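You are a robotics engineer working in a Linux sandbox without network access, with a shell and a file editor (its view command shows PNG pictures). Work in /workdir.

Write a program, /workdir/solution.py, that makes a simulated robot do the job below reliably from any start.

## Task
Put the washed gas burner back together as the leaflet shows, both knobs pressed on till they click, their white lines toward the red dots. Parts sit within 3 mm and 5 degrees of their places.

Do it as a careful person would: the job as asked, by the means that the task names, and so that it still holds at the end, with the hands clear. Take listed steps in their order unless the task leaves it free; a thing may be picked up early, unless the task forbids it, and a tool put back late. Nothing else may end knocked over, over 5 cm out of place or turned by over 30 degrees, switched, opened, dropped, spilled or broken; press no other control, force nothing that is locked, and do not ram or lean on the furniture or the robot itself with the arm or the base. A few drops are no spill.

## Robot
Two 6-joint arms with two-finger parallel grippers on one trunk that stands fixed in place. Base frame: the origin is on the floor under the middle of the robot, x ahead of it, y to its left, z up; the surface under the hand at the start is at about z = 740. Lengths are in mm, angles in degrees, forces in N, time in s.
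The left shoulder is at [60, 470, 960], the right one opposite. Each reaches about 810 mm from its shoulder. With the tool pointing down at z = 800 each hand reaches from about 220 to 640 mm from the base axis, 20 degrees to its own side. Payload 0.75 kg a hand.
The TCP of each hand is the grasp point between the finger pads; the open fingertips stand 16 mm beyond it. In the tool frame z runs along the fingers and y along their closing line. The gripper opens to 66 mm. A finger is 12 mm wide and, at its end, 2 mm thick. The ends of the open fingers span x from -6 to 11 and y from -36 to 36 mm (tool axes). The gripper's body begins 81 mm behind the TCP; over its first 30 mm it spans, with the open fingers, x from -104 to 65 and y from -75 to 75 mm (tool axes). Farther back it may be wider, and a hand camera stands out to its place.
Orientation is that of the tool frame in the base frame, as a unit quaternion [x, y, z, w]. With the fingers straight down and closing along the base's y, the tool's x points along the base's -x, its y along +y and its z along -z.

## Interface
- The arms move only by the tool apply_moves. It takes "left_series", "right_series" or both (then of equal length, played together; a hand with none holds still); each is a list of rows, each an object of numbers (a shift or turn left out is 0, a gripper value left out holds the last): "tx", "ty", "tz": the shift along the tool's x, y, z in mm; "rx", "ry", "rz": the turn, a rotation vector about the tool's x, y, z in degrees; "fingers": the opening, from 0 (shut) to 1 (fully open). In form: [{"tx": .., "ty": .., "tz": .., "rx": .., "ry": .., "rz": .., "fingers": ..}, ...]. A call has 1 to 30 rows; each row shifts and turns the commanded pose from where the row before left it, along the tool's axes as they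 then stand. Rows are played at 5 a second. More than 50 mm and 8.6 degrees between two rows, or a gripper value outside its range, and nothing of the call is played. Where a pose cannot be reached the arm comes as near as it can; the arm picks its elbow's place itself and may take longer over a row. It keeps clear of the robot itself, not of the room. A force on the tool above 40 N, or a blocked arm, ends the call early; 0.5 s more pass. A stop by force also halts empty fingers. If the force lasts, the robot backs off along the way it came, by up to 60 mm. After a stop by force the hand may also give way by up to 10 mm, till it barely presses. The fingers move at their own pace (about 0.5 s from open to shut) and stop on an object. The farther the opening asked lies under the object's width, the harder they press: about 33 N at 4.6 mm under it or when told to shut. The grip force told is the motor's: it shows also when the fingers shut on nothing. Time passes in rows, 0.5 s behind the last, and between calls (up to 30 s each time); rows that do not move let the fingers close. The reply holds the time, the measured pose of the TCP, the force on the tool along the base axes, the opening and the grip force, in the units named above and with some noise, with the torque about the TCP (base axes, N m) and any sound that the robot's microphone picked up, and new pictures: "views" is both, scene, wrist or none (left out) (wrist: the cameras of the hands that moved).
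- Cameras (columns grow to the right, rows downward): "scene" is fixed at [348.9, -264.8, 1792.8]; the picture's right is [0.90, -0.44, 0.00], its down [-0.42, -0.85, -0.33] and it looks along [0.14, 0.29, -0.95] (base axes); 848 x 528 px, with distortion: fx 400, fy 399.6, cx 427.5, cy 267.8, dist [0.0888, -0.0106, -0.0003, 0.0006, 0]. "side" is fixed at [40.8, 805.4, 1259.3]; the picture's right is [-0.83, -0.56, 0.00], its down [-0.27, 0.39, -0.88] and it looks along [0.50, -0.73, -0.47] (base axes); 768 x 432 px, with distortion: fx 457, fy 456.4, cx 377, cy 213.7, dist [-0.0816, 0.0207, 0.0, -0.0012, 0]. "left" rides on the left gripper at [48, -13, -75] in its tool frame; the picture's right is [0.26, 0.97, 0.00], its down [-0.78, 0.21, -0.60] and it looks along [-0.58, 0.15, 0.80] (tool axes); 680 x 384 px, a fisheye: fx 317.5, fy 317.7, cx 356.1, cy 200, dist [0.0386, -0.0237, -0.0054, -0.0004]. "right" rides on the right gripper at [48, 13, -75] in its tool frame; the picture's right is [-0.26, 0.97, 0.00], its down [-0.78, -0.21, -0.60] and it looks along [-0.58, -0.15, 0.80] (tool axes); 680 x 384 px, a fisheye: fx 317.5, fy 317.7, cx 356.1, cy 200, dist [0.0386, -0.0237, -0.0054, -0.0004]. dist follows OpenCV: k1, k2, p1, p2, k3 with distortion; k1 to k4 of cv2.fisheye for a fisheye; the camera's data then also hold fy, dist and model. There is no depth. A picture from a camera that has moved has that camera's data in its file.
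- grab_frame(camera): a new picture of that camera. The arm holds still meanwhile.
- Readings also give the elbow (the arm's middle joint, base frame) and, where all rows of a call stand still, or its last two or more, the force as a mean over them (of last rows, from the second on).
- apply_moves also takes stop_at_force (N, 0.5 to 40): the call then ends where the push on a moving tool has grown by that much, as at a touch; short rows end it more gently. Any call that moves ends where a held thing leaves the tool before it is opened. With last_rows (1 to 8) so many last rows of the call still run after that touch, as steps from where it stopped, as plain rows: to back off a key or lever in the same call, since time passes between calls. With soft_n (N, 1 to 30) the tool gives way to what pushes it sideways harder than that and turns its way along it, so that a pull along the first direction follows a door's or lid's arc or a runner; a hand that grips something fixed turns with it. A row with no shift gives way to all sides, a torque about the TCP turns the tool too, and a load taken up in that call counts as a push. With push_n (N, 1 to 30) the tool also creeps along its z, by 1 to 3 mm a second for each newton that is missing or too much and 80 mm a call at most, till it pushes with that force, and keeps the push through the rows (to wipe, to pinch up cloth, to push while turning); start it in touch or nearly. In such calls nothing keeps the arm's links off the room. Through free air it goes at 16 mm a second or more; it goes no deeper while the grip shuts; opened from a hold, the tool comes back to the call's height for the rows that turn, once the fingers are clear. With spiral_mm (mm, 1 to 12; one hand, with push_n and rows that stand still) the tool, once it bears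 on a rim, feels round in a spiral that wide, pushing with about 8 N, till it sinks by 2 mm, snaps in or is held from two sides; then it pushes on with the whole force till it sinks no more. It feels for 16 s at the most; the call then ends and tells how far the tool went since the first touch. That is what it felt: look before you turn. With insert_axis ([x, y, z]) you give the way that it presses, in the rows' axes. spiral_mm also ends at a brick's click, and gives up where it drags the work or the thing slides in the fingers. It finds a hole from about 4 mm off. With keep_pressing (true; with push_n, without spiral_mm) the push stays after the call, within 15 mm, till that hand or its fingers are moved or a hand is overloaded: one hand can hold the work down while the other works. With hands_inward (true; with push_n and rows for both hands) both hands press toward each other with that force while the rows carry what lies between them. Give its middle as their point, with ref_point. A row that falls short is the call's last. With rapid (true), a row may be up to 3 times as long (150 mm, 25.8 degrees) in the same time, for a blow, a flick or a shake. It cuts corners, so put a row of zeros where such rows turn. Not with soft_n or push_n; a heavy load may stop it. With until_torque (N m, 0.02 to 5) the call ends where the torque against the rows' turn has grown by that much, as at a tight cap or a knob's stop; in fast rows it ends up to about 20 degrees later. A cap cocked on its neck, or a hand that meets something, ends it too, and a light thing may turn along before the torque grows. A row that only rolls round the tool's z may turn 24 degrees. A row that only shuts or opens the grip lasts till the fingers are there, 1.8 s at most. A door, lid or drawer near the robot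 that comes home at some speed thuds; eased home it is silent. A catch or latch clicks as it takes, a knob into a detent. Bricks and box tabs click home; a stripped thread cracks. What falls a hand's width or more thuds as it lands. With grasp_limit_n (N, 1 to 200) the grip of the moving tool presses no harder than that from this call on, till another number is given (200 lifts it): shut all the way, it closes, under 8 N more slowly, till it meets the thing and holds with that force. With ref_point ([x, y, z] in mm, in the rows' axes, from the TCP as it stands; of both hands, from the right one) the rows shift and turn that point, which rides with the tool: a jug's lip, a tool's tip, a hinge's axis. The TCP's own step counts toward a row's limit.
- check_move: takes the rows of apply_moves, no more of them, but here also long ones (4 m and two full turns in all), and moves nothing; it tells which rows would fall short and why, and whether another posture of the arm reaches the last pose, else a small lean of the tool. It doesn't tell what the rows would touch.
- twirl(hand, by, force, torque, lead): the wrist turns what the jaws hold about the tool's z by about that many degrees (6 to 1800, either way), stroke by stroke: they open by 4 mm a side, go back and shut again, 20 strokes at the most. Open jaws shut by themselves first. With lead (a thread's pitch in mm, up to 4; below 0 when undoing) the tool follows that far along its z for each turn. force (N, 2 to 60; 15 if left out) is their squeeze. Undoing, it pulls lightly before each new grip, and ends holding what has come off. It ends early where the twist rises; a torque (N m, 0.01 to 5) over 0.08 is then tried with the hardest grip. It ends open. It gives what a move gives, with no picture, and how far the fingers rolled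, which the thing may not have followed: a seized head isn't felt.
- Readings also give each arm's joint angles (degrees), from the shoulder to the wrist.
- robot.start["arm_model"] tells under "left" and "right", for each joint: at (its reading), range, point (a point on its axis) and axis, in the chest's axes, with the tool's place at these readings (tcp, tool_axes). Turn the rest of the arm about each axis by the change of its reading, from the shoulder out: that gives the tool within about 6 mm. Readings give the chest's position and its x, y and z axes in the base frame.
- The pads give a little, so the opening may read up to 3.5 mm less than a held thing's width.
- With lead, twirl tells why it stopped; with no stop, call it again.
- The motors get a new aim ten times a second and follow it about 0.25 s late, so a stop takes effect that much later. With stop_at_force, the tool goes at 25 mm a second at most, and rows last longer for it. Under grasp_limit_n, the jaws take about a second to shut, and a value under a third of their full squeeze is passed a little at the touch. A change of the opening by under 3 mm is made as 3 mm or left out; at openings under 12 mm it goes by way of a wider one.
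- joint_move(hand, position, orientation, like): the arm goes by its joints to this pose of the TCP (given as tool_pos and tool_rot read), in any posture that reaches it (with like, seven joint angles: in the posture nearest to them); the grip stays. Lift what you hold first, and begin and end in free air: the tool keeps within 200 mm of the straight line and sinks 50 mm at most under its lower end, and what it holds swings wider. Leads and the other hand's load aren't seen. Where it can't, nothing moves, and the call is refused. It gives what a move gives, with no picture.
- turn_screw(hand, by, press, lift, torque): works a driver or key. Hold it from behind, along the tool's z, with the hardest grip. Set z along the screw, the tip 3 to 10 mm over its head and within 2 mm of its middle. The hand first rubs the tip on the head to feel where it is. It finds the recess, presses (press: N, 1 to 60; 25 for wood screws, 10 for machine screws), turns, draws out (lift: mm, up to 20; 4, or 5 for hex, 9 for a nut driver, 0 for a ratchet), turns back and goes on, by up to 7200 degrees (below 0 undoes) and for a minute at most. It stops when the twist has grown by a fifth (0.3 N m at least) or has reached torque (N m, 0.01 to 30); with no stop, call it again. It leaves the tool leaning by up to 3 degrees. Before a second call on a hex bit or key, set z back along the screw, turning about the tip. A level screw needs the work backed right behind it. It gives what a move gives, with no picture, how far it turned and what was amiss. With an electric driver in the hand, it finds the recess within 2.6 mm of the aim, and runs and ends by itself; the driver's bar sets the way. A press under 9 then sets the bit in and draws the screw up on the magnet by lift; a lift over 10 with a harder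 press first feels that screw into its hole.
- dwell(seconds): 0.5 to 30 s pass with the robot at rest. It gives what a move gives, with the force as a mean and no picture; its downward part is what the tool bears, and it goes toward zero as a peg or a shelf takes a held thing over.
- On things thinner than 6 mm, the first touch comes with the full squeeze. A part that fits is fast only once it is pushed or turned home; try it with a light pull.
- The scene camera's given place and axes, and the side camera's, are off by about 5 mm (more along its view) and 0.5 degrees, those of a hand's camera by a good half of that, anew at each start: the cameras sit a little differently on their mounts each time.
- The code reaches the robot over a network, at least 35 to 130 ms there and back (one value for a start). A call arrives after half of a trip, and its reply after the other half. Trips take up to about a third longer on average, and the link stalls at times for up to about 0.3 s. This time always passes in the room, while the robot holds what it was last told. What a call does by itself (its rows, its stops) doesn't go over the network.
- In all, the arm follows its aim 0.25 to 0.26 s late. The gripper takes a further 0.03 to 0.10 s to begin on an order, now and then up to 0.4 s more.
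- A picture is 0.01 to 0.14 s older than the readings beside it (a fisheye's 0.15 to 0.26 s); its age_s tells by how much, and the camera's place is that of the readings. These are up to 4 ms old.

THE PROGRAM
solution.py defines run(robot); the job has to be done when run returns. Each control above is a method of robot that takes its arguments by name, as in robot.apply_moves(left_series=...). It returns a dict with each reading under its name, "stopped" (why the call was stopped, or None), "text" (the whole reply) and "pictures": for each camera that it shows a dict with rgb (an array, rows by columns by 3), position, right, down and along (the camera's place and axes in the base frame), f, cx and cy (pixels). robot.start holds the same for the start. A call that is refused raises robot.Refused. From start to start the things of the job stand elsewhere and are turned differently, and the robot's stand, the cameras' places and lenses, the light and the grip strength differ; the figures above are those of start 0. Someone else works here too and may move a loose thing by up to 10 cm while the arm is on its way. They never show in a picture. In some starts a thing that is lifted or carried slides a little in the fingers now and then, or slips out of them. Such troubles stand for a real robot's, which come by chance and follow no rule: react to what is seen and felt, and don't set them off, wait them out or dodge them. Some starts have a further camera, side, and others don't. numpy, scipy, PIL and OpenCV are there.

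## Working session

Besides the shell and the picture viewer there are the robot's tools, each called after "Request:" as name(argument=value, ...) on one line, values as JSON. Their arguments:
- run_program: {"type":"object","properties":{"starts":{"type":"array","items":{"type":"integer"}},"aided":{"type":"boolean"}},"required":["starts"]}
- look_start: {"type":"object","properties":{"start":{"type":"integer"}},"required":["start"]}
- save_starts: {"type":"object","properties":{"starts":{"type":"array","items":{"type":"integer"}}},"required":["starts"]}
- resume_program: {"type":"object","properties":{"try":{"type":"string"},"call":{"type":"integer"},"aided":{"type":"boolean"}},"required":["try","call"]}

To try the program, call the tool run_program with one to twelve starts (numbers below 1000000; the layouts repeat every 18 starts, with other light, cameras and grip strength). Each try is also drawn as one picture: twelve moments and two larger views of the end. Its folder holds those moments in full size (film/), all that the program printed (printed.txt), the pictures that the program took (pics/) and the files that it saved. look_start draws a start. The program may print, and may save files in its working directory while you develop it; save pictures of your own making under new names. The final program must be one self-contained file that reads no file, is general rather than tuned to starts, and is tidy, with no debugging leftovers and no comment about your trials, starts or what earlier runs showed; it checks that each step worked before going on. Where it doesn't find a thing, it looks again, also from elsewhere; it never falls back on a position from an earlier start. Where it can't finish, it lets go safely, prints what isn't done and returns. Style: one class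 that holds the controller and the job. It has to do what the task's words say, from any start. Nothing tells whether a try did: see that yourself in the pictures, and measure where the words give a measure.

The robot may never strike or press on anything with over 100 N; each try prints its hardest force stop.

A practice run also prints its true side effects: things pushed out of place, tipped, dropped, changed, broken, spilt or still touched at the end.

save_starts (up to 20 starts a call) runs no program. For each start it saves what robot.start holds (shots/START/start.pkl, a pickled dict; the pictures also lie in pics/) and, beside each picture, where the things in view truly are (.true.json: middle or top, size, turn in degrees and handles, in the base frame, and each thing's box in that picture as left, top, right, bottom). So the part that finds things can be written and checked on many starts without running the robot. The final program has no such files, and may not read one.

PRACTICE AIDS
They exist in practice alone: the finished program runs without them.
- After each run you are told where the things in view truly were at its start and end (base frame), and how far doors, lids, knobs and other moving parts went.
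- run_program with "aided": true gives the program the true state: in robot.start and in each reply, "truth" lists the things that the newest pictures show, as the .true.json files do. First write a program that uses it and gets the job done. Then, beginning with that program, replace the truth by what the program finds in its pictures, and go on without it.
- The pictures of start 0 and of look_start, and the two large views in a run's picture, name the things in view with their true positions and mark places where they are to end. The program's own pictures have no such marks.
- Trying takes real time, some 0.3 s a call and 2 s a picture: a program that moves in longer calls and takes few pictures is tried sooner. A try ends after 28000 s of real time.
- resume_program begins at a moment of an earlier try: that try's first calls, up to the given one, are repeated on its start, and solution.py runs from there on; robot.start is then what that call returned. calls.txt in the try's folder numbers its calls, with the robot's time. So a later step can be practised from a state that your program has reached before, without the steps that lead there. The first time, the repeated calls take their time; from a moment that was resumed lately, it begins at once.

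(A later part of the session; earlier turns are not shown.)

View /workdir/v/f.png

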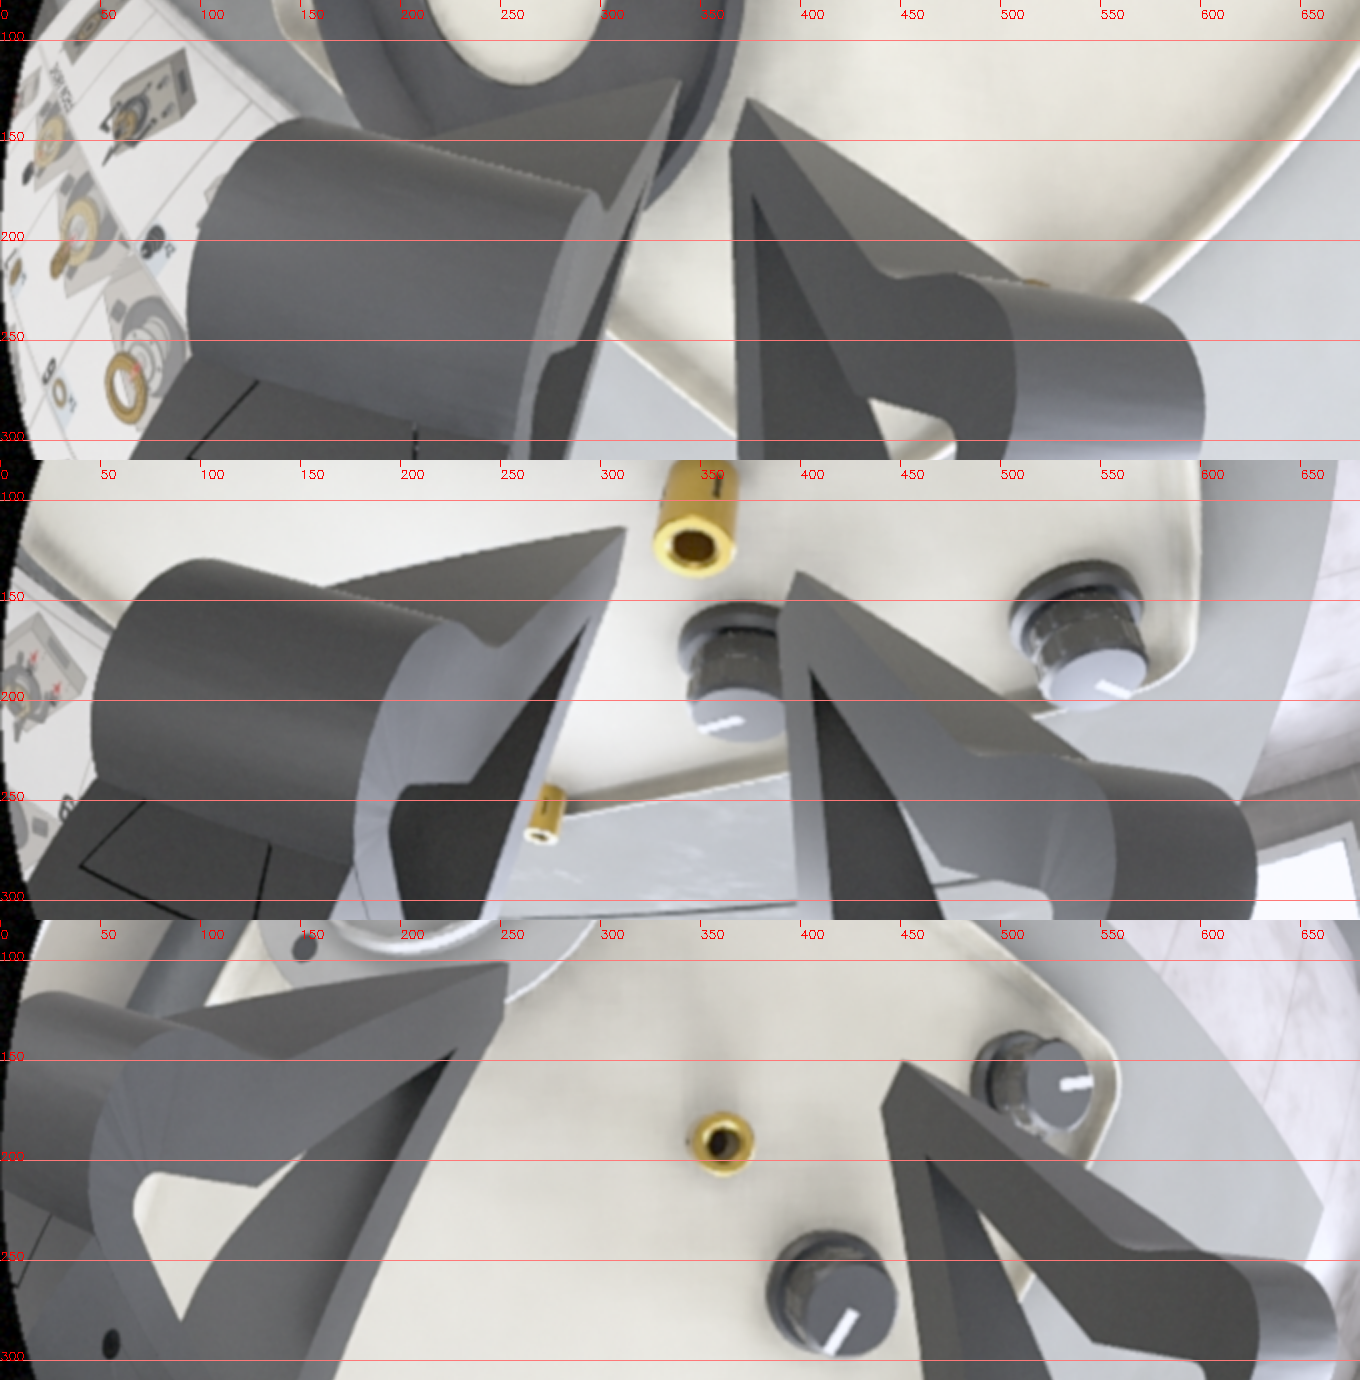

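```bash
cd /workdir; ls; wc -l src/*; cat src/a_geometry.py
```

```text
dev
pics
runs
shots
solution.py
src
start0
v
  166 src/a_geometry.py
  158 src/b_shapes.py
  301 src/c_vision.py
  592 src/d_job.py
    2 src/e_run.py
 1219 total
"""Puts the washed gas burner back together in the order of its leaflet.

Lengths are in mm and angles in degrees. A pose is a 4 x 4 matrix, a twist is a shift followed by
a rotation vector, and the covariance of a pose is that of a twist in the thing's own axes.
Things are found and measured by laying the outlines of their shapes on the edges in a picture.
"""
from itertools import product
from types import SimpleNamespace as Record

import cv2
import numpy as np
from scipy.spatial import cKDTree
from scipy.spatial.transform import Rotation

# ------------------------------------------------------------------------------------------ poses


def shift(*xyz):
    xyz = np.asarray(xyz[0] if len(xyz) == 1 else xyz, float)
    pose = np.tile(np.eye(4), xyz.shape[:-1] + (1, 1))
    pose[..., :3, 3] = xyz
    return pose


def turn(axis, degrees):
    angle = np.radians(degrees)
    i, j = {'x': (1, 2), 'y': (2, 0), 'z': (0, 1)}[axis]
    pose = np.tile(np.eye(4), np.shape(angle) + (1, 1))
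    pose[..., i, i] = pose[..., j, j] = np.cos(angle)
    pose[..., j, i], pose[..., i, j] = np.sin(angle), -np.sin(angle)
    return pose


def twist(vector):
    vector = np.asarray(vector, float)
    pose = shift(vector[..., :3])
    pose[..., :3, :3] = Rotation.from_rotvec(vector[..., 3:], degrees=True).as_matrix()
    return pose


def untwist(pose):
    spin = Rotation.from_matrix(pose[..., :3, :3]).as_rotvec(degrees=True)
    return np.concatenate([pose[..., :3, 3], spin], -1)


def between(first, second):
    """The second pose in the axes of the first."""
    return np.linalg.inv(first) @ second


def apply(pose, points):
    """Points (n x 3) carried by one pose or by each of many."""
    return points @ np.swapaxes(pose[..., :3, :3], -1, -2) + pose[..., None, :3, 3]


def spread(sigmas, frame=np.eye(4)):
    """Covariance of a pose that is uncertain along and about the axes of a frame given in it."""
    carry = untwist(frame @ twist(1e-4 * np.diag(sigmas)) @ np.linalg.inv(frame)) / 1e-4
    return carry.T @ carry


def unit(vectors):
    return vectors / (np.linalg.norm(vectors, axis=-1, keepdims=True) + 1e-12)


def ramp(value, low, high):
    return np.clip((value - low) / (high - low), 0, 1)


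def tilt(pose):
    return np.degrees(np.arccos(np.clip(pose[..., 2, 2], -1, 1)))


def heading(pose):
    return np.degrees(np.arctan2(pose[1, 0] - pose[0, 1], pose[0, 0] + pose[1, 1]))


def pointing(yaw, lean):
    """A tool that points down, its camera at the rear, leaning forward along that yaw."""
    return turn('z', yaw) @ turn('y', 180 - np.asarray(lean, float))


# ------------------------------------------------------------------------------------------- arms

SHOULDERS = {'left': np.array([60., 470, 960]), 'right': np.array([60., -470, 960])}
JOINT_SIGNS = {'left': np.array([-1, 1, 1, -1, 1, -1]), 'right': np.ones(6)}
UPPER_ARM, ELBOW_OFFSET, FOREARM, HAND_LENGTH = 300, 59.55, 300, 199.8
LOWEST_JOINTS = np.array([-120, -70, 23, -115, 14, -168])
HIGHEST_JOINTS = np.array([120, 66, 155, 115, 122, 168])
JOINT_PLAY = np.array([0.15, 0.75, 0.35, 0.08, 0.15, 0.08])   # lag by friction, to either side
JOINT_STIFFNESS = np.array([43, 265, 227, 78, 37, 10.4])      # N m / rad

# The hand in the tool's axes. A finger's sections are z, x from, x to, y from and y to (outward
# from half the opening); the boxes of the body are x from, x to, half of y, z from and z to.
FINGER = np.array([(-82, -31, 28, 3, 27), (-58, -31, 33, 2.5, 27), (-46, -26, 33, 2, 27),
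                   (-39, -22, 24, 2, 22), (0, -6, 13, 0.3, 7), (16, 0, 9.5, 0, 2)])
HAND_BODY = np.array([(-35, 32, 75, -112, -74), (40, 64, 26, -100, -60),
                      (-104, -35, 26, -130, -82), (-42, 42, 40, -240, -110)])
PAD = shift(4, 0, 9)   # the place on the fingers that is laid against a part


def forward(hand, joints):
    q = np.moveaxis(joints, -1, 0)
    return (shift(SHOULDERS[hand]) @ turn('z', q[0]) @ turn('y', q[1])
            @ shift(ELBOW_OFFSET, 0, UPPER_ARM) @ turn('y', q[2]) @ shift(0, 0, FOREARM)
            @ turn('z', q[3]) @ turn('y', q[4]) @ turn('z', q[5]) @ shift(0, 0, HAND_LENGTH))


def backward(hand, tool):
    """Joint angles for tool poses; beyond reach the elbow comes out straight."""
    wrist = tool[..., :3, 3] - HAND_LENGTH * tool[..., :3, 2] - SHOULDERS[hand]
    x, y, z = np.moveaxis(wrist, -1, 0)
    upper, bend = np.hypot(UPPER_ARM, ELBOW_OFFSET), np.arctan2(ELBOW_OFFSET, UPPER_ARM)
    span = np.clip(np.linalg.norm(wrist, axis=-1), 50, upper + FOREARM - 1e-6)
    rise = np.arccos((upper ** 2 + span ** 2 - FOREARM ** 2) / (2 * upper * span))
    fold = np.arccos((span ** 2 - upper ** 2 - FOREARM ** 2) / (2 * upper * FOREARM))
    arm = np.degrees([np.arctan2(y, x), np.arctan2(np.hypot(x, y), z) - rise - bend, fold + bend])
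    rest = between(turn('z', arm[0]) @ turn('y', arm[1] + arm[2]), tool)
    return np.stack([*arm, np.degrees(np.arctan2(rest[..., 1, 2], rest[..., 0, 2])), tilt(rest),
                     np.degrees(np.arctan2(rest[..., 2, 1], -rest[..., 2, 0]))], -1)


def jacobian(hand, joints, point=np.zeros(3)):
    """How a point that rides with the tool moves with each joint, in mm a degree."""
    moved = apply(forward(hand, joints + 1e-3 * np.vstack([np.zeros(6), np.eye(6)])), point[None])
    return (moved[1:, 0] - moved[0]).T / 1e-3


def strain(joints):
    """How awkward a posture is; infinite where the arm cannot take it."""
    margin = np.minimum(joints - LOWEST_JOINTS, HIGHEST_JOINTS - joints)
    cost = (ramp(margin, 14, 0) ** 2).sum(-1) + (joints[..., 3] / 90) ** 2
    return np.where(margin.min(-1) > 0, cost + 0.3 * (joints[..., 5] / 150) ** 2, np.inf)


def clearance(tools, points, inner, outer, load=None):
    """The least gap between the points and the hand at each tool pose.

    The fingers count at all openings from inner to outer. A load is the pose of a held part in
    the tool's axes and the two corners of the box that it fills.
    """
    centres = tools[:, :3, 3]
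    near = np.all((points > centres.min(0) - 170) & (points < centres.max(0) + 170), 1)
    local = apply(np.linalg.inv(tools), np.vstack([points[near], (0, 0, 0)])).astype(np.float32)
    x, y, z = local[..., 0], np.abs(local[..., 1]), local[..., 2]
    x0, x1, _, y1 = (np.interp(z, FINGER[:, 0], column) for column in FINGER.T[1:])
    gap = np.maximum.reduce([x0 - x, x - x1, inner / 2 - y, y - y1 - outer / 2,
                             z - FINGER[-1, 0], FINGER[0, 0] - z])
    for x0, x1, half, z0, z1 in HAND_BODY:
        gap = np.minimum(gap, np.maximum.reduce([x0 - x, x - x1, y - half, z0 - z, z - z1]))
    if load is not None:
        pose, low, high = load
        own = apply(np.linalg.inv(pose), local)
        gap = np.minimum(gap, np.maximum(low - own, own - high).max(-1))
    return gap.min(1)


def hand_corners(opening):
    """The corners of the hand in the tool's axes, those of the fingertips last."""
    body = [(x, side * half, z) for x0, x1, half, z0, z1 in HAND_BODY
            for x, side, z in product((x0, x1), (1, -1), (z0, z1))]
    fingers = [(x, side * (opening / 2 + y1), z) for z, x0, x1, _, y1 in FINGER
               for x, side in product((x0, x1), (1, -1))]
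    return np.array(body + fingers)
```

```bash
cd /workdir; cat src/b_shapes.py
```

```text
# ----------------------------------------------------------------------------------------- shapes


def solid(rings, look, closed=False):
    """A mesh of quads through a stack of rings of points; look names its colour, if it counts."""
    count, size, _ = rings.shape
    i, j = np.mgrid[:count if closed else count - 1, :size]
    up, on = (i + 1) % count * size, (j + 1) % size
    quads = np.stack([i * size + j, i * size + on, up + on, up + j], -1).reshape(-1, 4)
    points = rings.reshape(-1, 3)
    corners = points[quads]
    normals = unit(np.cross(corners[:, 2] - corners[:, 0], corners[:, 3] - corners[:, 1]))
    faces = {(a, b): face for face, quad in enumerate(quads.tolist())
             for a, b in zip(quad, quad[1:] + quad[:1])}
    edges = [(a, b, face, faces[b, a]) for (a, b), face in faces.items()
             if a < b and (b, a) in faces]
    return Record(points=points, quads=quads, normals=normals, edges=np.array(edges), look=look)


def lathe(profile, look, at=(0, 0, 0), sides=32, hollow=False):
    """A round solid; its profile (radius, height) runs outward, up and inward again."""
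    if not hollow:
        profile = [(1e-3, profile[0][1]), *profile, (1e-3, profile[-1][1])]
    radius, height = np.array(profile, float).T[..., None]
    angle = np.arange(sides) * 2 * np.pi / sides
    radius = radius * (1 + (np.pi / sides) ** 2 / 3)
    rings = np.stack([radius * np.cos(angle), radius * np.sin(angle), height + 0 * angle], -1)
    return solid(rings + at, look, hollow)


def slab(sections, half, look, pose=np.eye(4)):
    """A plate in the x-z plane; each section is a left and a right corner (x, z), bottom first."""
    rings = np.array([[(a, -half, b), (c, -half, d), (c, half, d), (a, half, b)]
                      for a, b, c, d in sections], float)
    ends = [ring.mean(0) + 1e-3 * (ring - ring.mean(0)) for ring in rings[[0, -1]]]
    return solid(apply(pose, np.array([ends[0], *rings, ends[1]])), look)


def box(x0, x1, half, z0, z1, look, pose=np.eye(4)):
    return slab([(x0, z0, x1, z0), (x0, z1, x1, z1)], half, look, pose)


def dot(radius, at, look):
    return lathe([(radius, 0.1), (radius, 0.12)], look, at, 16)


def cloud(shape, spacing=6):
    """Points spread over the faces of a shape."""
    patches = []
    for mesh in shape:
        for a, b, c, d in mesh.points[mesh.quads]:
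            u, v = (np.linspace(0, 1, int(max(map(np.linalg.norm, sides)) / spacing * 1.5) + 2)
                    for sides in ((b - a, c - d), (d - a, c - b)))
            low, high = a + u[:, None] * (b - a), d + u[:, None] * (c - d)
            patches.append((low + v[:, None, None] * (high - low)).reshape(-1, 3))
    points = np.vstack(patches)
    points = points[np.argsort(-points[:, 2] - 0.1 * np.hypot(*points.T[:2]))]
    return points[np.unique(np.round(points / spacing), axis=0, return_index=True)[1]]


def grasps(contact, leans, yaws=(0, 180), about=(0,)):
    """Tool poses in a part's axes: one row for each lean and yaw about the contact frame.

    The columns are those that differ only by a turn of a round part about its own axis.
    """
    return np.array([[turn('z', angle) @ contact @ pointing(yaw, lean) @ np.linalg.inv(PAD)
                      for angle in about] for yaw in yaws for lean in leans])


def kind(name, shape, holds, entry, marks=None, turns=(0,)):
    """A kind of part.

    Each hold is a width, the room left beside it, and grasps. The entry is how far above its seat
    the part can first touch. The marks are what is scanned for, at each of the turns.
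    """
    points = cloud(shape, 4)
    rows = [(width, width + 2 * room, row) for width, room, table in holds for row in table]
    widths, openings, table = map(np.array, zip(*rows))
    return Record(name=name, shape=shape, points=cloud(shape), skin=cKDTree(points),
                  low=points.min(0), high=points.max(0), widths=widths, openings=openings,
                  grasps=table, round=table.shape[1] > 1, entry=entry, marks=marks or shape,
                  turns=turns)


TABLE = 740.0          # heights in the robot's frame
TRAY_FLOOR = 744.0
PLATE = 809.5

# The base's axes start in the middle of the burner, on the plate; x leads away from the knobs.
SOCKETS = [turn('z', angle) @ shift(98, 0, 0) for angle in (45, 135, 315, 225)]
NOZZLES = [shift(0, y, 20.2) for y in (-15, 15)]
SPINDLES = [shift(-138, y, 0) for y in (-55, 55)]
BASE_BODY = [box(-170, 110, 115, -62, 0, None)]
BASE = [lathe([(35, 0), (35, 13.7), (32, 14), (32, 20.2)], None),
        *(box(-13.25, 13.25, 7.8, 0, 17.35, 'dark', at) for at in SOCKETS),
        *(lathe([(3.7, 0), (3.7, 10.7), (3.1, 11.3)], 'brass', at[:3, 3], 16) for at in NOZZLES),
        *(lathe([(2.85, 0), (2.85, 13.1), (2.25, 13.7)], 'brass', at[:3, 3], 16)
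          for at in SPINDLES),
        *(dot(3.7, at[:3, 3] + (28, 0, 0), 'red') for at in SPINDLES),
        *(dot(1.7, (at @ turn('z', angle) @ shift(28.1, 0, 0))[:3, 3], 'dark')
          for at in SPINDLES for angle in (90, 135))]
GAS_INLET = [box(110, 135, 9, -50, -30, None, shift(0, -70, 0))]
HOLDER = [box(-14, 14, 8.5, 0, 18.5, None)]
TRAY = [box(-165, 165, 135, 0, 12, 'cream')]
TRAY_RIM = [*(box(x - 3, x + 3, 135, 11, 13, None) for x in (-162, 162)),
            *(box(-165, 165, 3, 11, 13, None, shift(0, y, 0)) for y in (-132, 132))]
LEAFLET = [box(0, 2, 212, 0, 300, 'white', turn('y', 29.5))]
ROBOT_STAND = [box(175, 190, 590, 780, 848, None)]

ALL_ROUND = range(0, 360, 15)
LEANS = (-50, -35, -20, -10, 0, 10, 20, 28, 35, 42, 48, 54)


def round_hold(width, room, height):
    return width, room, grasps(shift(0, 0, height), LEANS, (0,), ALL_ROUND)


BOWL = kind('drip bowl',
            [lathe([(35.5, 0), (62.7, 0), (75, 15.6), (75, 17), (73, 17), (61.7, 2.4),
                    (35.5, 2.4)], 'dark', sides=48, hollow=True)],
            [(2, 4.5, grasps(shift(0, 70.2, 11.5) @ turn('x', -28), (-15, 0, 15),
                             about=ALL_ROUND))],
            entry=20.2)
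TUBE = kind('mixer tube',
            [lathe([(7.2, 0), (7.9, 0.7), (7.9, 21.3), (7.2, 22), (5.5, 22), (4.2, 20.5)], 'brass',
                   sides=24), dot(4.2, (0, 0, 20.5), 'dark')],
            [round_hold(15.8, 6, 15.5)], entry=11.3)
HEAD_DOTS = [dot(3.7, turn('z', angle)[:3, 0] * 41.3 + (0, 0, 35.3), 'dark')
             for angle in range(0, 360, 60)]
HEAD = kind('burner head',
            [lathe([(32.8, 0), (32.8, 34.7), (50, 34.7), (50, 35.3), (33, 35.3), (33, 40), (32, 41),
                    (30, 41), (29, 40), (29, 35.3), (12.1, 35.3), (12.1, 52.1), (11.2, 53)],
                   'steel', sides=40), *HEAD_DOTS],
            [round_hold(24.2, 6, 49)], entry=22, marks=HEAD_DOTS, turns=range(0, 60, 6))
RING = kind('flame ring',
            [lathe([(33.3, 0), (51, 0), (51, 7.7), (46.9, 12.5), (33.3, 12.5)], 'brass', sides=48,
                   hollow=True)],
            [(17.7, 5, grasps(shift(0, 42.15, 11), LEANS, about=ALL_ROUND))], entry=6)
CROWN = kind('burner crown', [lathe([(19, 0), (19, 25.2), (18.2, 26)], 'brass')],
             [round_hold(38, 5, 20)], entry=17.7)
CAP = kind('burner cap',
           [lathe([(11.2, 0), (11.2, 7.9), (20.5, 7.9), (22, 9.4), (22, 14.3), (20.3, 16)],
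                  'dark')],
           [round_hold(44, 6, 13)], entry=8)
PRONG = kind('pan prong',
             [slab([(-10, 0, 10, 0), (-10, 73.4, 10, 73.4), (-10, 73.41, 10, 87.8),
                    (-10, 73.42, 4.6, 93), (-10.01, 73.43, -10, 92.2), (-56, 80.7, -56, 89.6)],
                   4.35, 'dark')],
             [(8.7, 7, grasps(shift(-1, 0, 81), LEANS)),
              (8.7, 7, grasps(shift(-26, 0, 84), LEANS)),
              (20, 6, grasps(shift(0, 0, 46), (44, 50, 56, 62), (90, 270)))],
             entry=17.4, turns=range(-102, -77, 6))
KNOB = kind('knob',
            [lathe([(19, 0), (19, 3.9), (15.5, 4.9), (15, 21.1), (13.6, 24)], 'dark'),
             box(0.7, 13.6, 1.6, 24, 24.15, 'white')],
            [(30.5, 6, grasps(shift(0, 0, 15), LEANS, ALL_ROUND))], entry=13.7,
            turns=range(0, 360, 20))
```

```bash
cd /workdir; cat src/c_vision.py
```

```text
# ----------------------------------------------------------------------------------------- vision


def camera_pose(shot):
    pose = shift(shot['position'])
    left, _, right = np.linalg.svd(np.array([shot['right'], shot['down'], shot['along']]).T)
    pose[:3, :3] = left @ right
    return pose


def develop(shot, pose):
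    """A picture ready for measuring, with its colours balanced and the camera's pose."""
    rgb = shot['rgb'].astype(np.float32)
    plain = rgb[(rgb.min(2) > 25) & (rgb.max(2) < 245)][::7]
    rgb /= np.median(plain / plain.mean(1, keepdims=True), 0)
    rgb = cv2.GaussianBlur(rgb, (0, 0), 0.6)
    free = np.zeros(rgb.shape[:2], np.uint8)
    free[4:-4, 4:-4] = 1
    fisheye = shot.get('model') == 'fisheye'
    if fisheye:
        rows, columns = np.indices(free.shape)
        free[np.hypot(columns - shot['cx'], rows - shot['cy']) > shot['f']] = 0
    return Record(rgb=rgb, tones=tones(rgb), free=free, pose=pose, fisheye=fisheye,
                  focal=np.array([shot['f'], shot.get('fy', shot['f'])]),
                  centre=np.array([shot['cx'], shot['cy']]),
                  bend=[float(k) for k in shot.get('dist', np.zeros(5))])


def tones(rgb):
    """For each look, a measure that is high on things of that look."""
    red, green, blue = np.moveaxis(rgb, -1, 0)
    total = np.maximum(red + green + blue, 0) + 45
    brass = 3 * (0.6 * red + 0.4 * green - blue) / total
    dark = -np.log(total + 30) - np.minimum(brass, 0.35)
    cream = 3 * np.minimum(brass, 0.4)
    return dict(dark=dark, white=-dark, brass=brass, cream=cream, steel=-cream,
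                red=4 * (red - green) / total)


def project(picture, points):
    """The pixels of points that are given in the camera's axes."""
    x, y, z = np.moveaxis(points, -1, 0)
    k = picture.bend
    if picture.fisheye:
        radius = np.sqrt(x * x + y * y) + 1e-9
        angle = np.arctan2(radius, z)
        s = angle * angle
        scale = angle * (1 + s * (k[0] + s * (k[1] + s * (k[2] + s * k[3])))) / radius
        u, v = x * scale, y * scale
    else:
        z = np.maximum(z, 1)
        x, y = x / z, y / z
        s = np.minimum(x * x + y * y, 2.5)
        scale = 1 + s * (k[0] + s * (k[1] + s * k[4]))
        u = x * scale + 2 * k[2] * x * y + k[3] * (s + 2 * x * x)
        v = y * scale + 2 * k[3] * x * y + k[2] * (s + 2 * y * y)
    return np.stack([u, v], -1) * picture.focal + picture.centre


def pixel(image, uv):
    column, row = np.moveaxis((uv + 0.5).astype(np.int32), -1, 0)
    return image[np.clip(row, 0, image.shape[0] - 1), np.clip(column, 0, image.shape[1] - 1)]


def mask_fingers(picture, mount, opening):
    """Takes what the fingers cover out of a hand's picture."""
    covered = np.zeros_like(picture.free)
    levels = np.union1d(FINGER[:, 0], np.arange(-70, 16, 10))
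    sections = np.array([np.interp(levels, FINGER[:, 0], column) for column in FINGER.T]).T
    for side, k, part in product((1, -1), range(len(levels) - 1), range(4)):
        corners = [(x, side * (opening / 2 + y0 + (y1 - y0) * share / 4), z)
                   for z, x0, x1, y0, y1 in sections[k:k + 2]
                   for x, share in product((x0, x1), (part, part + 1))]
        uv = project(picture, apply(np.linalg.inv(mount), np.array(corners)))
        cv2.fillConvexPoly(covered, cv2.convexHull(np.round(uv).astype(np.int32)), 1)
    picture.free[cv2.dilate(covered, np.ones((9, 9), np.uint8)) > 0] = 0


def hides(mesh, eye, points, slack=0.0):
    """Which of the points the mesh hides from the eye."""
    corners, rays = mesh.points - eye, points - eye
    middle = corners.mean(0)
    radius = np.linalg.norm(corners - middle, axis=1).max()
    near = np.linalg.norm(np.cross(unit(rays), middle), axis=1) < radius
    if near.any():
        depth = np.sum(mesh.normals * corners[mesh.quads[:, 0]], 1)
        quads, rays = corners[mesh.quads[depth < 0]], rays[near]
        walls = np.cross(quads, np.roll(quads, -1, 1))
        hit = rays @ mesh.normals[depth < 0].T < depth[depth < 0] - slack
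        for k in range(4):
            hit &= rays @ walls[:, k].T <= 0
        near[near] = hit.any(1)
    return near


def outline(picture, shape, pose, spacing=3.0, others=()):
    """Points on the outline of a shape at a pose, with the way outward at each of them.

    The others are pairs of a shape and its pose that may stand in front of it.
    """
    eye, step = between(pose, picture.pose)[:3, 3], spacing / picture.focal[0]
    found = []
    for index, mesh in enumerate(shape):
        if mesh.look:
            front = np.sum(mesh.normals * (eye - mesh.points[mesh.quads[:, 0]]), 1) > 0
            edges = mesh.edges[front[mesh.edges[:, 2]] != front[mesh.edges[:, 3]]]
            a, b = mesh.points[np.where(front[edges[:, 2:3]], edges[:, :2], edges[:, 1::-1]).T]
            lengths = np.linalg.norm(unit(a - eye) - unit(b - eye), axis=1)
            ends = np.cumsum(lengths)
            along = np.arange(step / 2, lengths.sum(), step)
            k = np.minimum(np.searchsorted(ends, along), len(ends) - 1)
            points = b[k] + (a - b)[k] * ((ends[k] - along) / lengths[k])[:, None]
            found.append((points, unit(np.cross((b - a)[k], eye - points)), np.full(len(k), index)))
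    points, outward, meshes = map(np.concatenate, zip(*found))
    looks = np.array([str(mesh.look) for mesh in shape])[meshes]
    beside = points + outward * np.linalg.norm(points - eye, axis=1)[:, None] * 1.2 / picture.focal[0]
    keep = np.ones(len(points), bool)
    for mesh in shape:
        reach = np.where(looks == mesh.look, 3, 1)[:, None]
        keep &= ~hides(mesh, eye, eye + (beside - eye) * reach, 0.3)
    for other, at in others:
        into = between(at, pose)
        for mesh in other:
            keep &= ~hides(mesh, apply(into, eye[None])[0], apply(into, beside), 0.3)
    return Record(points=points[keep], outward=outward[keep], meshes=meshes[keep],
                  looks=looks[keep])


def subset(samples, keep):
    return Record(**{name: values[keep] for name, values in vars(samples).items()})


def contrast(picture, samples, poses, probe):
    """How each outline point stands out at each of many poses, from -1 to 1; NaN where unseen."""
    views = between(picture.pose, poses)
    inner, outer = (project(picture, apply(views, samples.points + way * samples.outward))
                    for way in (-probe, probe))
    result = np.zeros(inner.shape[:2], np.float32)
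    for look in set(samples.looks):
        own, tone = samples.looks == look, picture.tones[look]
        result[:, own] = pixel(tone, inner[:, own]) - pixel(tone, outer[:, own])
    seen = pixel(picture.free, inner) & pixel(picture.free, outer)
    return np.where(seen, np.clip(result / 0.35, -1, 1), np.nan)


def agreement(contrasts):
    """The mean contrast of an outline, lowered where much of it is unseen."""
    seen = np.isfinite(contrasts).sum(1)
    return np.nansum(contrasts, 1) / (0.7 * seen + 0.3 * contrasts.shape[1] + 1e-9)


def nearest_edges(picture, uv, normals, looks, reach):
    """How far along each normal the fitting edge lies, in pixels, and how strong it is."""
    offsets = np.arange(-reach - 3, reach + 3.01, 0.25)
    lines = (uv[:, None] + normals[:, None] * offsets[:, None]).astype(np.float32)
    across = (normals[:, None, ::-1] * (0.8, -0.8)).astype(np.float32)
    rgb = sum(cv2.remap(picture.rgb, lines + k * across, None, cv2.INTER_CUBIC)
              for k in (-1, 0, 1)) / 3
    tone, offsets = tones(rgb), offsets[10:-10]

    def at(values, k):
        return values[:, 10 + k:values.shape[1] - 10 + k]

    def drop(look):
        return at(tone[look], -5) - at(tone[look], 5)

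    slope = np.linalg.norm(at(rgb, -3) - at(rgb, 3), axis=2)
    slope /= 0.577 * rgb.sum(2).mean(1, keepdims=True) + 25
    behind, inside = at(tone['brass'], 7), np.maximum(at(tone['brass'], -5), at(tone['brass'], -10))
    gates = dict(dark=0.25 + 0.75 * ramp(drop('dark'), -0.03, 0.08),
                 brass=ramp(behind, 0.65, 0.35) * (0.3 + 0.7 * ramp(inside - behind, 0, 0.2)),
                 red=ramp(drop('red'), 0, 0.16), white=ramp(drop('white'), 0, 0.2),
                 cream=0.5 + 0.5 * ramp(drop('cream'), -0.06, 0.18),
                 steel=0.5 + 0.5 * ramp(drop('steel'), -0.06, 0.18))
    gate = sum(values * (looks == look)[:, None] for look, values in gates.items())
    merit = np.sqrt(np.minimum(slope, 0.35)) * gate * np.exp(-0.5 * (offsets / reach) ** 2)
    merit = merit[:, 1:-1] * (slope[:, 1:-1] >= slope[:, :-2]) * (slope[:, 1:-1] > slope[:, 2:])
    i, j = np.arange(len(uv)), merit.argmax(1) + 1
    before, peak, after = slope[i, j - 1], slope[i, j], slope[i, j + 1]
    fine = np.clip(0.5 * (before - after) / (before - 2 * peak + after - 1e-9), -1, 1)
    return offsets[j] + 0.25 * fine, peak * gate[i, j] * (merit.max(1) > 0)


def flow(picture, pose, points):
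    """The pixels of a thing's points, and how they move with each component of a twist."""
    poses = between(picture.pose, pose) @ twist(1e-2 * np.vstack([np.zeros(6), np.eye(6)]))
    uv = project(picture, apply(poses, points))
    return uv[0], np.moveaxis(uv[1:] - uv[0], 0, -1) / 1e-2


def fit(picture, shape, expected, cov, start=None, others=(), reaches=(5, 3, 2, 1.5)):
    """The pose that best agrees both with the picture and with what was expected.

    The quality is the share of the visible outline that lies on an edge.
    """
    pose, prior = expected if start is None else start, np.linalg.inv(cov)
    for reach in reaches:
        samples = outline(picture, shape, pose, others=others)
        uv, motion = flow(picture, pose, samples.points)
        keep = pixel(picture.free, uv) > 0
        if keep.sum() < 8:
            return Record(pose=expected, cov=cov, quality=0.0, count=0)
        samples, uv, motion = subset(samples, keep), uv[keep], motion[keep]
        sight = samples.points - between(pose, picture.pose)[:3, 3]
        tangents = unit((motion[..., :3] @ np.cross(sight, samples.outward)[..., None])[..., 0])
        normals = tangents[:, ::-1] * (1, -1)
        rates = (normals[:, None] @ motion)[:, 0]
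        way = np.sign(np.sum(rates[:, :3] * samples.outward, 1))[:, None]
        normals, rates = normals * way, rates * way
        offsets, strength = nearest_edges(picture, uv, normals, samples.looks, reach)
        step, away = np.zeros(6), untwist(between(expected, pose))
        for _ in range(6):
            misses = offsets - rates @ step
            weights = ramp(strength, 0.03, 0.15) / (1 + (misses / (0.3 * reach)) ** 2) ** 2
            info = rates.T @ (rates * weights[:, None])
            step = np.linalg.solve(info + prior, rates.T @ (weights * offsets) - prior @ away)
        pose = pose @ twist(step)
    misses = offsets - rates @ step
    good = (np.abs(misses) < 1) & (strength > 0.05)
    return Record(pose=pose, cov=np.linalg.inv(info + prior), quality=good.mean(), count=len(good),
                  info=info, pull=rates.T @ (weights * misses), uv=uv + normals * (rates @ step)[:, None], good=good)


def match_marks(picture, shape, expected, cov, start, others=()):
    """Moves a pose so that each separate mark of the shape lands on its match nearby."""
    pose, prior = start, np.linalg.inv(cov)
    for span in (14, 7):
        samples = outline(picture, shape, pose, 2, others)
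        uv, motion = flow(picture, pose, samples.points)
        normals = 1.5 * unit((motion[..., :3] @ samples.outward[..., None])[..., 0])
        moves = np.array(list(product(range(-span, span + 1), repeat=2)))
        marks = []
        for mesh in set(samples.meshes):
            own = (samples.meshes == mesh) & (pixel(picture.free, uv) > 0)
            if own.sum() >= 8 and np.linalg.norm(normals[own].mean(0)) < 0.5:
                tone, moved = picture.tones[shape[mesh].look], uv[own] + moves[:, None]
                steps = pixel(tone, moved - normals[own]) - pixel(tone, moved + normals[own])
                merit = np.clip(steps, -0.3, 0.3).mean(1)
                if merit.max() > 0.08:
                    marks.append(np.r_[samples.points[own].mean(0), moves[merit.argmax()]])
        if len(marks) < 2:
            break
        centres, moves = np.hsplit(np.array(marks), [3])
        seen = flow(picture, pose, centres)[0] + moves
        for scale in (10, 8, 6, 4, 3, 2, 2):
            uv, motion = flow(picture, pose, centres)
            rates = motion.reshape(-1, 6)
            weights = np.repeat(1 / (1 + np.sum((seen - uv) ** 2, 1) / scale ** 2), 2)
            pull = rates.T @ (weights * (seen - uv).ravel()) - prior @ untwist(between(expected, pose))
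            pose = pose @ twist(np.linalg.solve(rates.T @ (rates * weights[:, None]) + prior, pull))
    return pose


def scan(picture, shape, stances, centre, extent, step, count=4):
    """The best places for a shape within a rectangle, as pairs of agreement and pose.

    A stance is the shape's pose at x = y = 0, which gives its height and how it is turned.
    """
    axes = (np.arange(c - e, c + e + 1, step) for c, e in zip(centre, extent))
    spots = np.stack(np.meshgrid(*axes, [stances[0][2, 3]]), -1).reshape(-1, 3)
    uv = project(picture, apply(np.linalg.inv(picture.pose), spots))
    spots = spots[np.all((uv > -30) & (uv < np.array(picture.free.shape[::-1]) + 30), 1)]
    cells = np.round(unit(spots - picture.pose[:3, 3]) / 0.2) @ (1, 100, 0)
    size = np.ptp(np.vstack([mesh.points for mesh in shape]), axis=0).max()
    found = []
    for cell, stance in product(np.unique(cells), stances):
        poses = shift(spots[cells == cell] * (1, 1, 0)) @ stance
        middle = shift(*spots[cells == cell].mean(0)[:2], 0) @ stance
        grain = np.linalg.norm((middle - picture.pose)[:3, 3]) / picture.focal[0]
        samples = outline(picture, shape, middle, max(1.5, size / grain / 80))
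        probe = max(0.8 * step, 1.2 * grain)
        for used, kept in ((11, max(40, len(poses) // 12)), (90, 12)):
            some = subset(samples, np.s_[::len(samples.points) // used + 1])
            merit = agreement(contrast(picture, some, poses, probe))
            best = np.argsort(-merit)[:kept]
            poses = poses[best]
        found += zip(merit[best], poses)
    places = []
    for merit, pose in sorted(found, key=lambda place: -place[0])[:400]:
        if all(np.linalg.norm((pose - other)[:2, 3]) > 0.4 * size for _, other in places):
            places.append((merit, pose))
    return places[:count]




def hunt(picture, shape, expected, cov, others=(), tries=3):
    """Like fit, for a thing that may be far off: starts from the best of many poses drawn by cov."""
    random = np.random.default_rng(0)
    draws = random.multivariate_normal(np.zeros(6), cov, 3000)
    samples = outline(picture, shape, expected, 2, others)
    samples = subset(samples, np.s_[::len(samples.points) // 150 + 1])
    size = np.ptp(shape[0].points, axis=0).max()
    for share, kept in ((0.35, 60), (0.15, 60), (0, tries)):
        merit = agreement(contrast(picture, samples, expected @ twist(draws), 0.5 + share * size / 8))
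        draws = draws[np.argsort(-merit)[:kept]]
        if share:
            draws = np.repeat(draws, 25, 0) + share * random.multivariate_normal(np.zeros(6), cov, 25 * kept)
    results = [fit(picture, shape, expected, cov, start, others)
               for start in [expected, *(expected @ twist(draws))]]
    return max(results, key=lambda result: result.quality * result.count ** 0.25)
```

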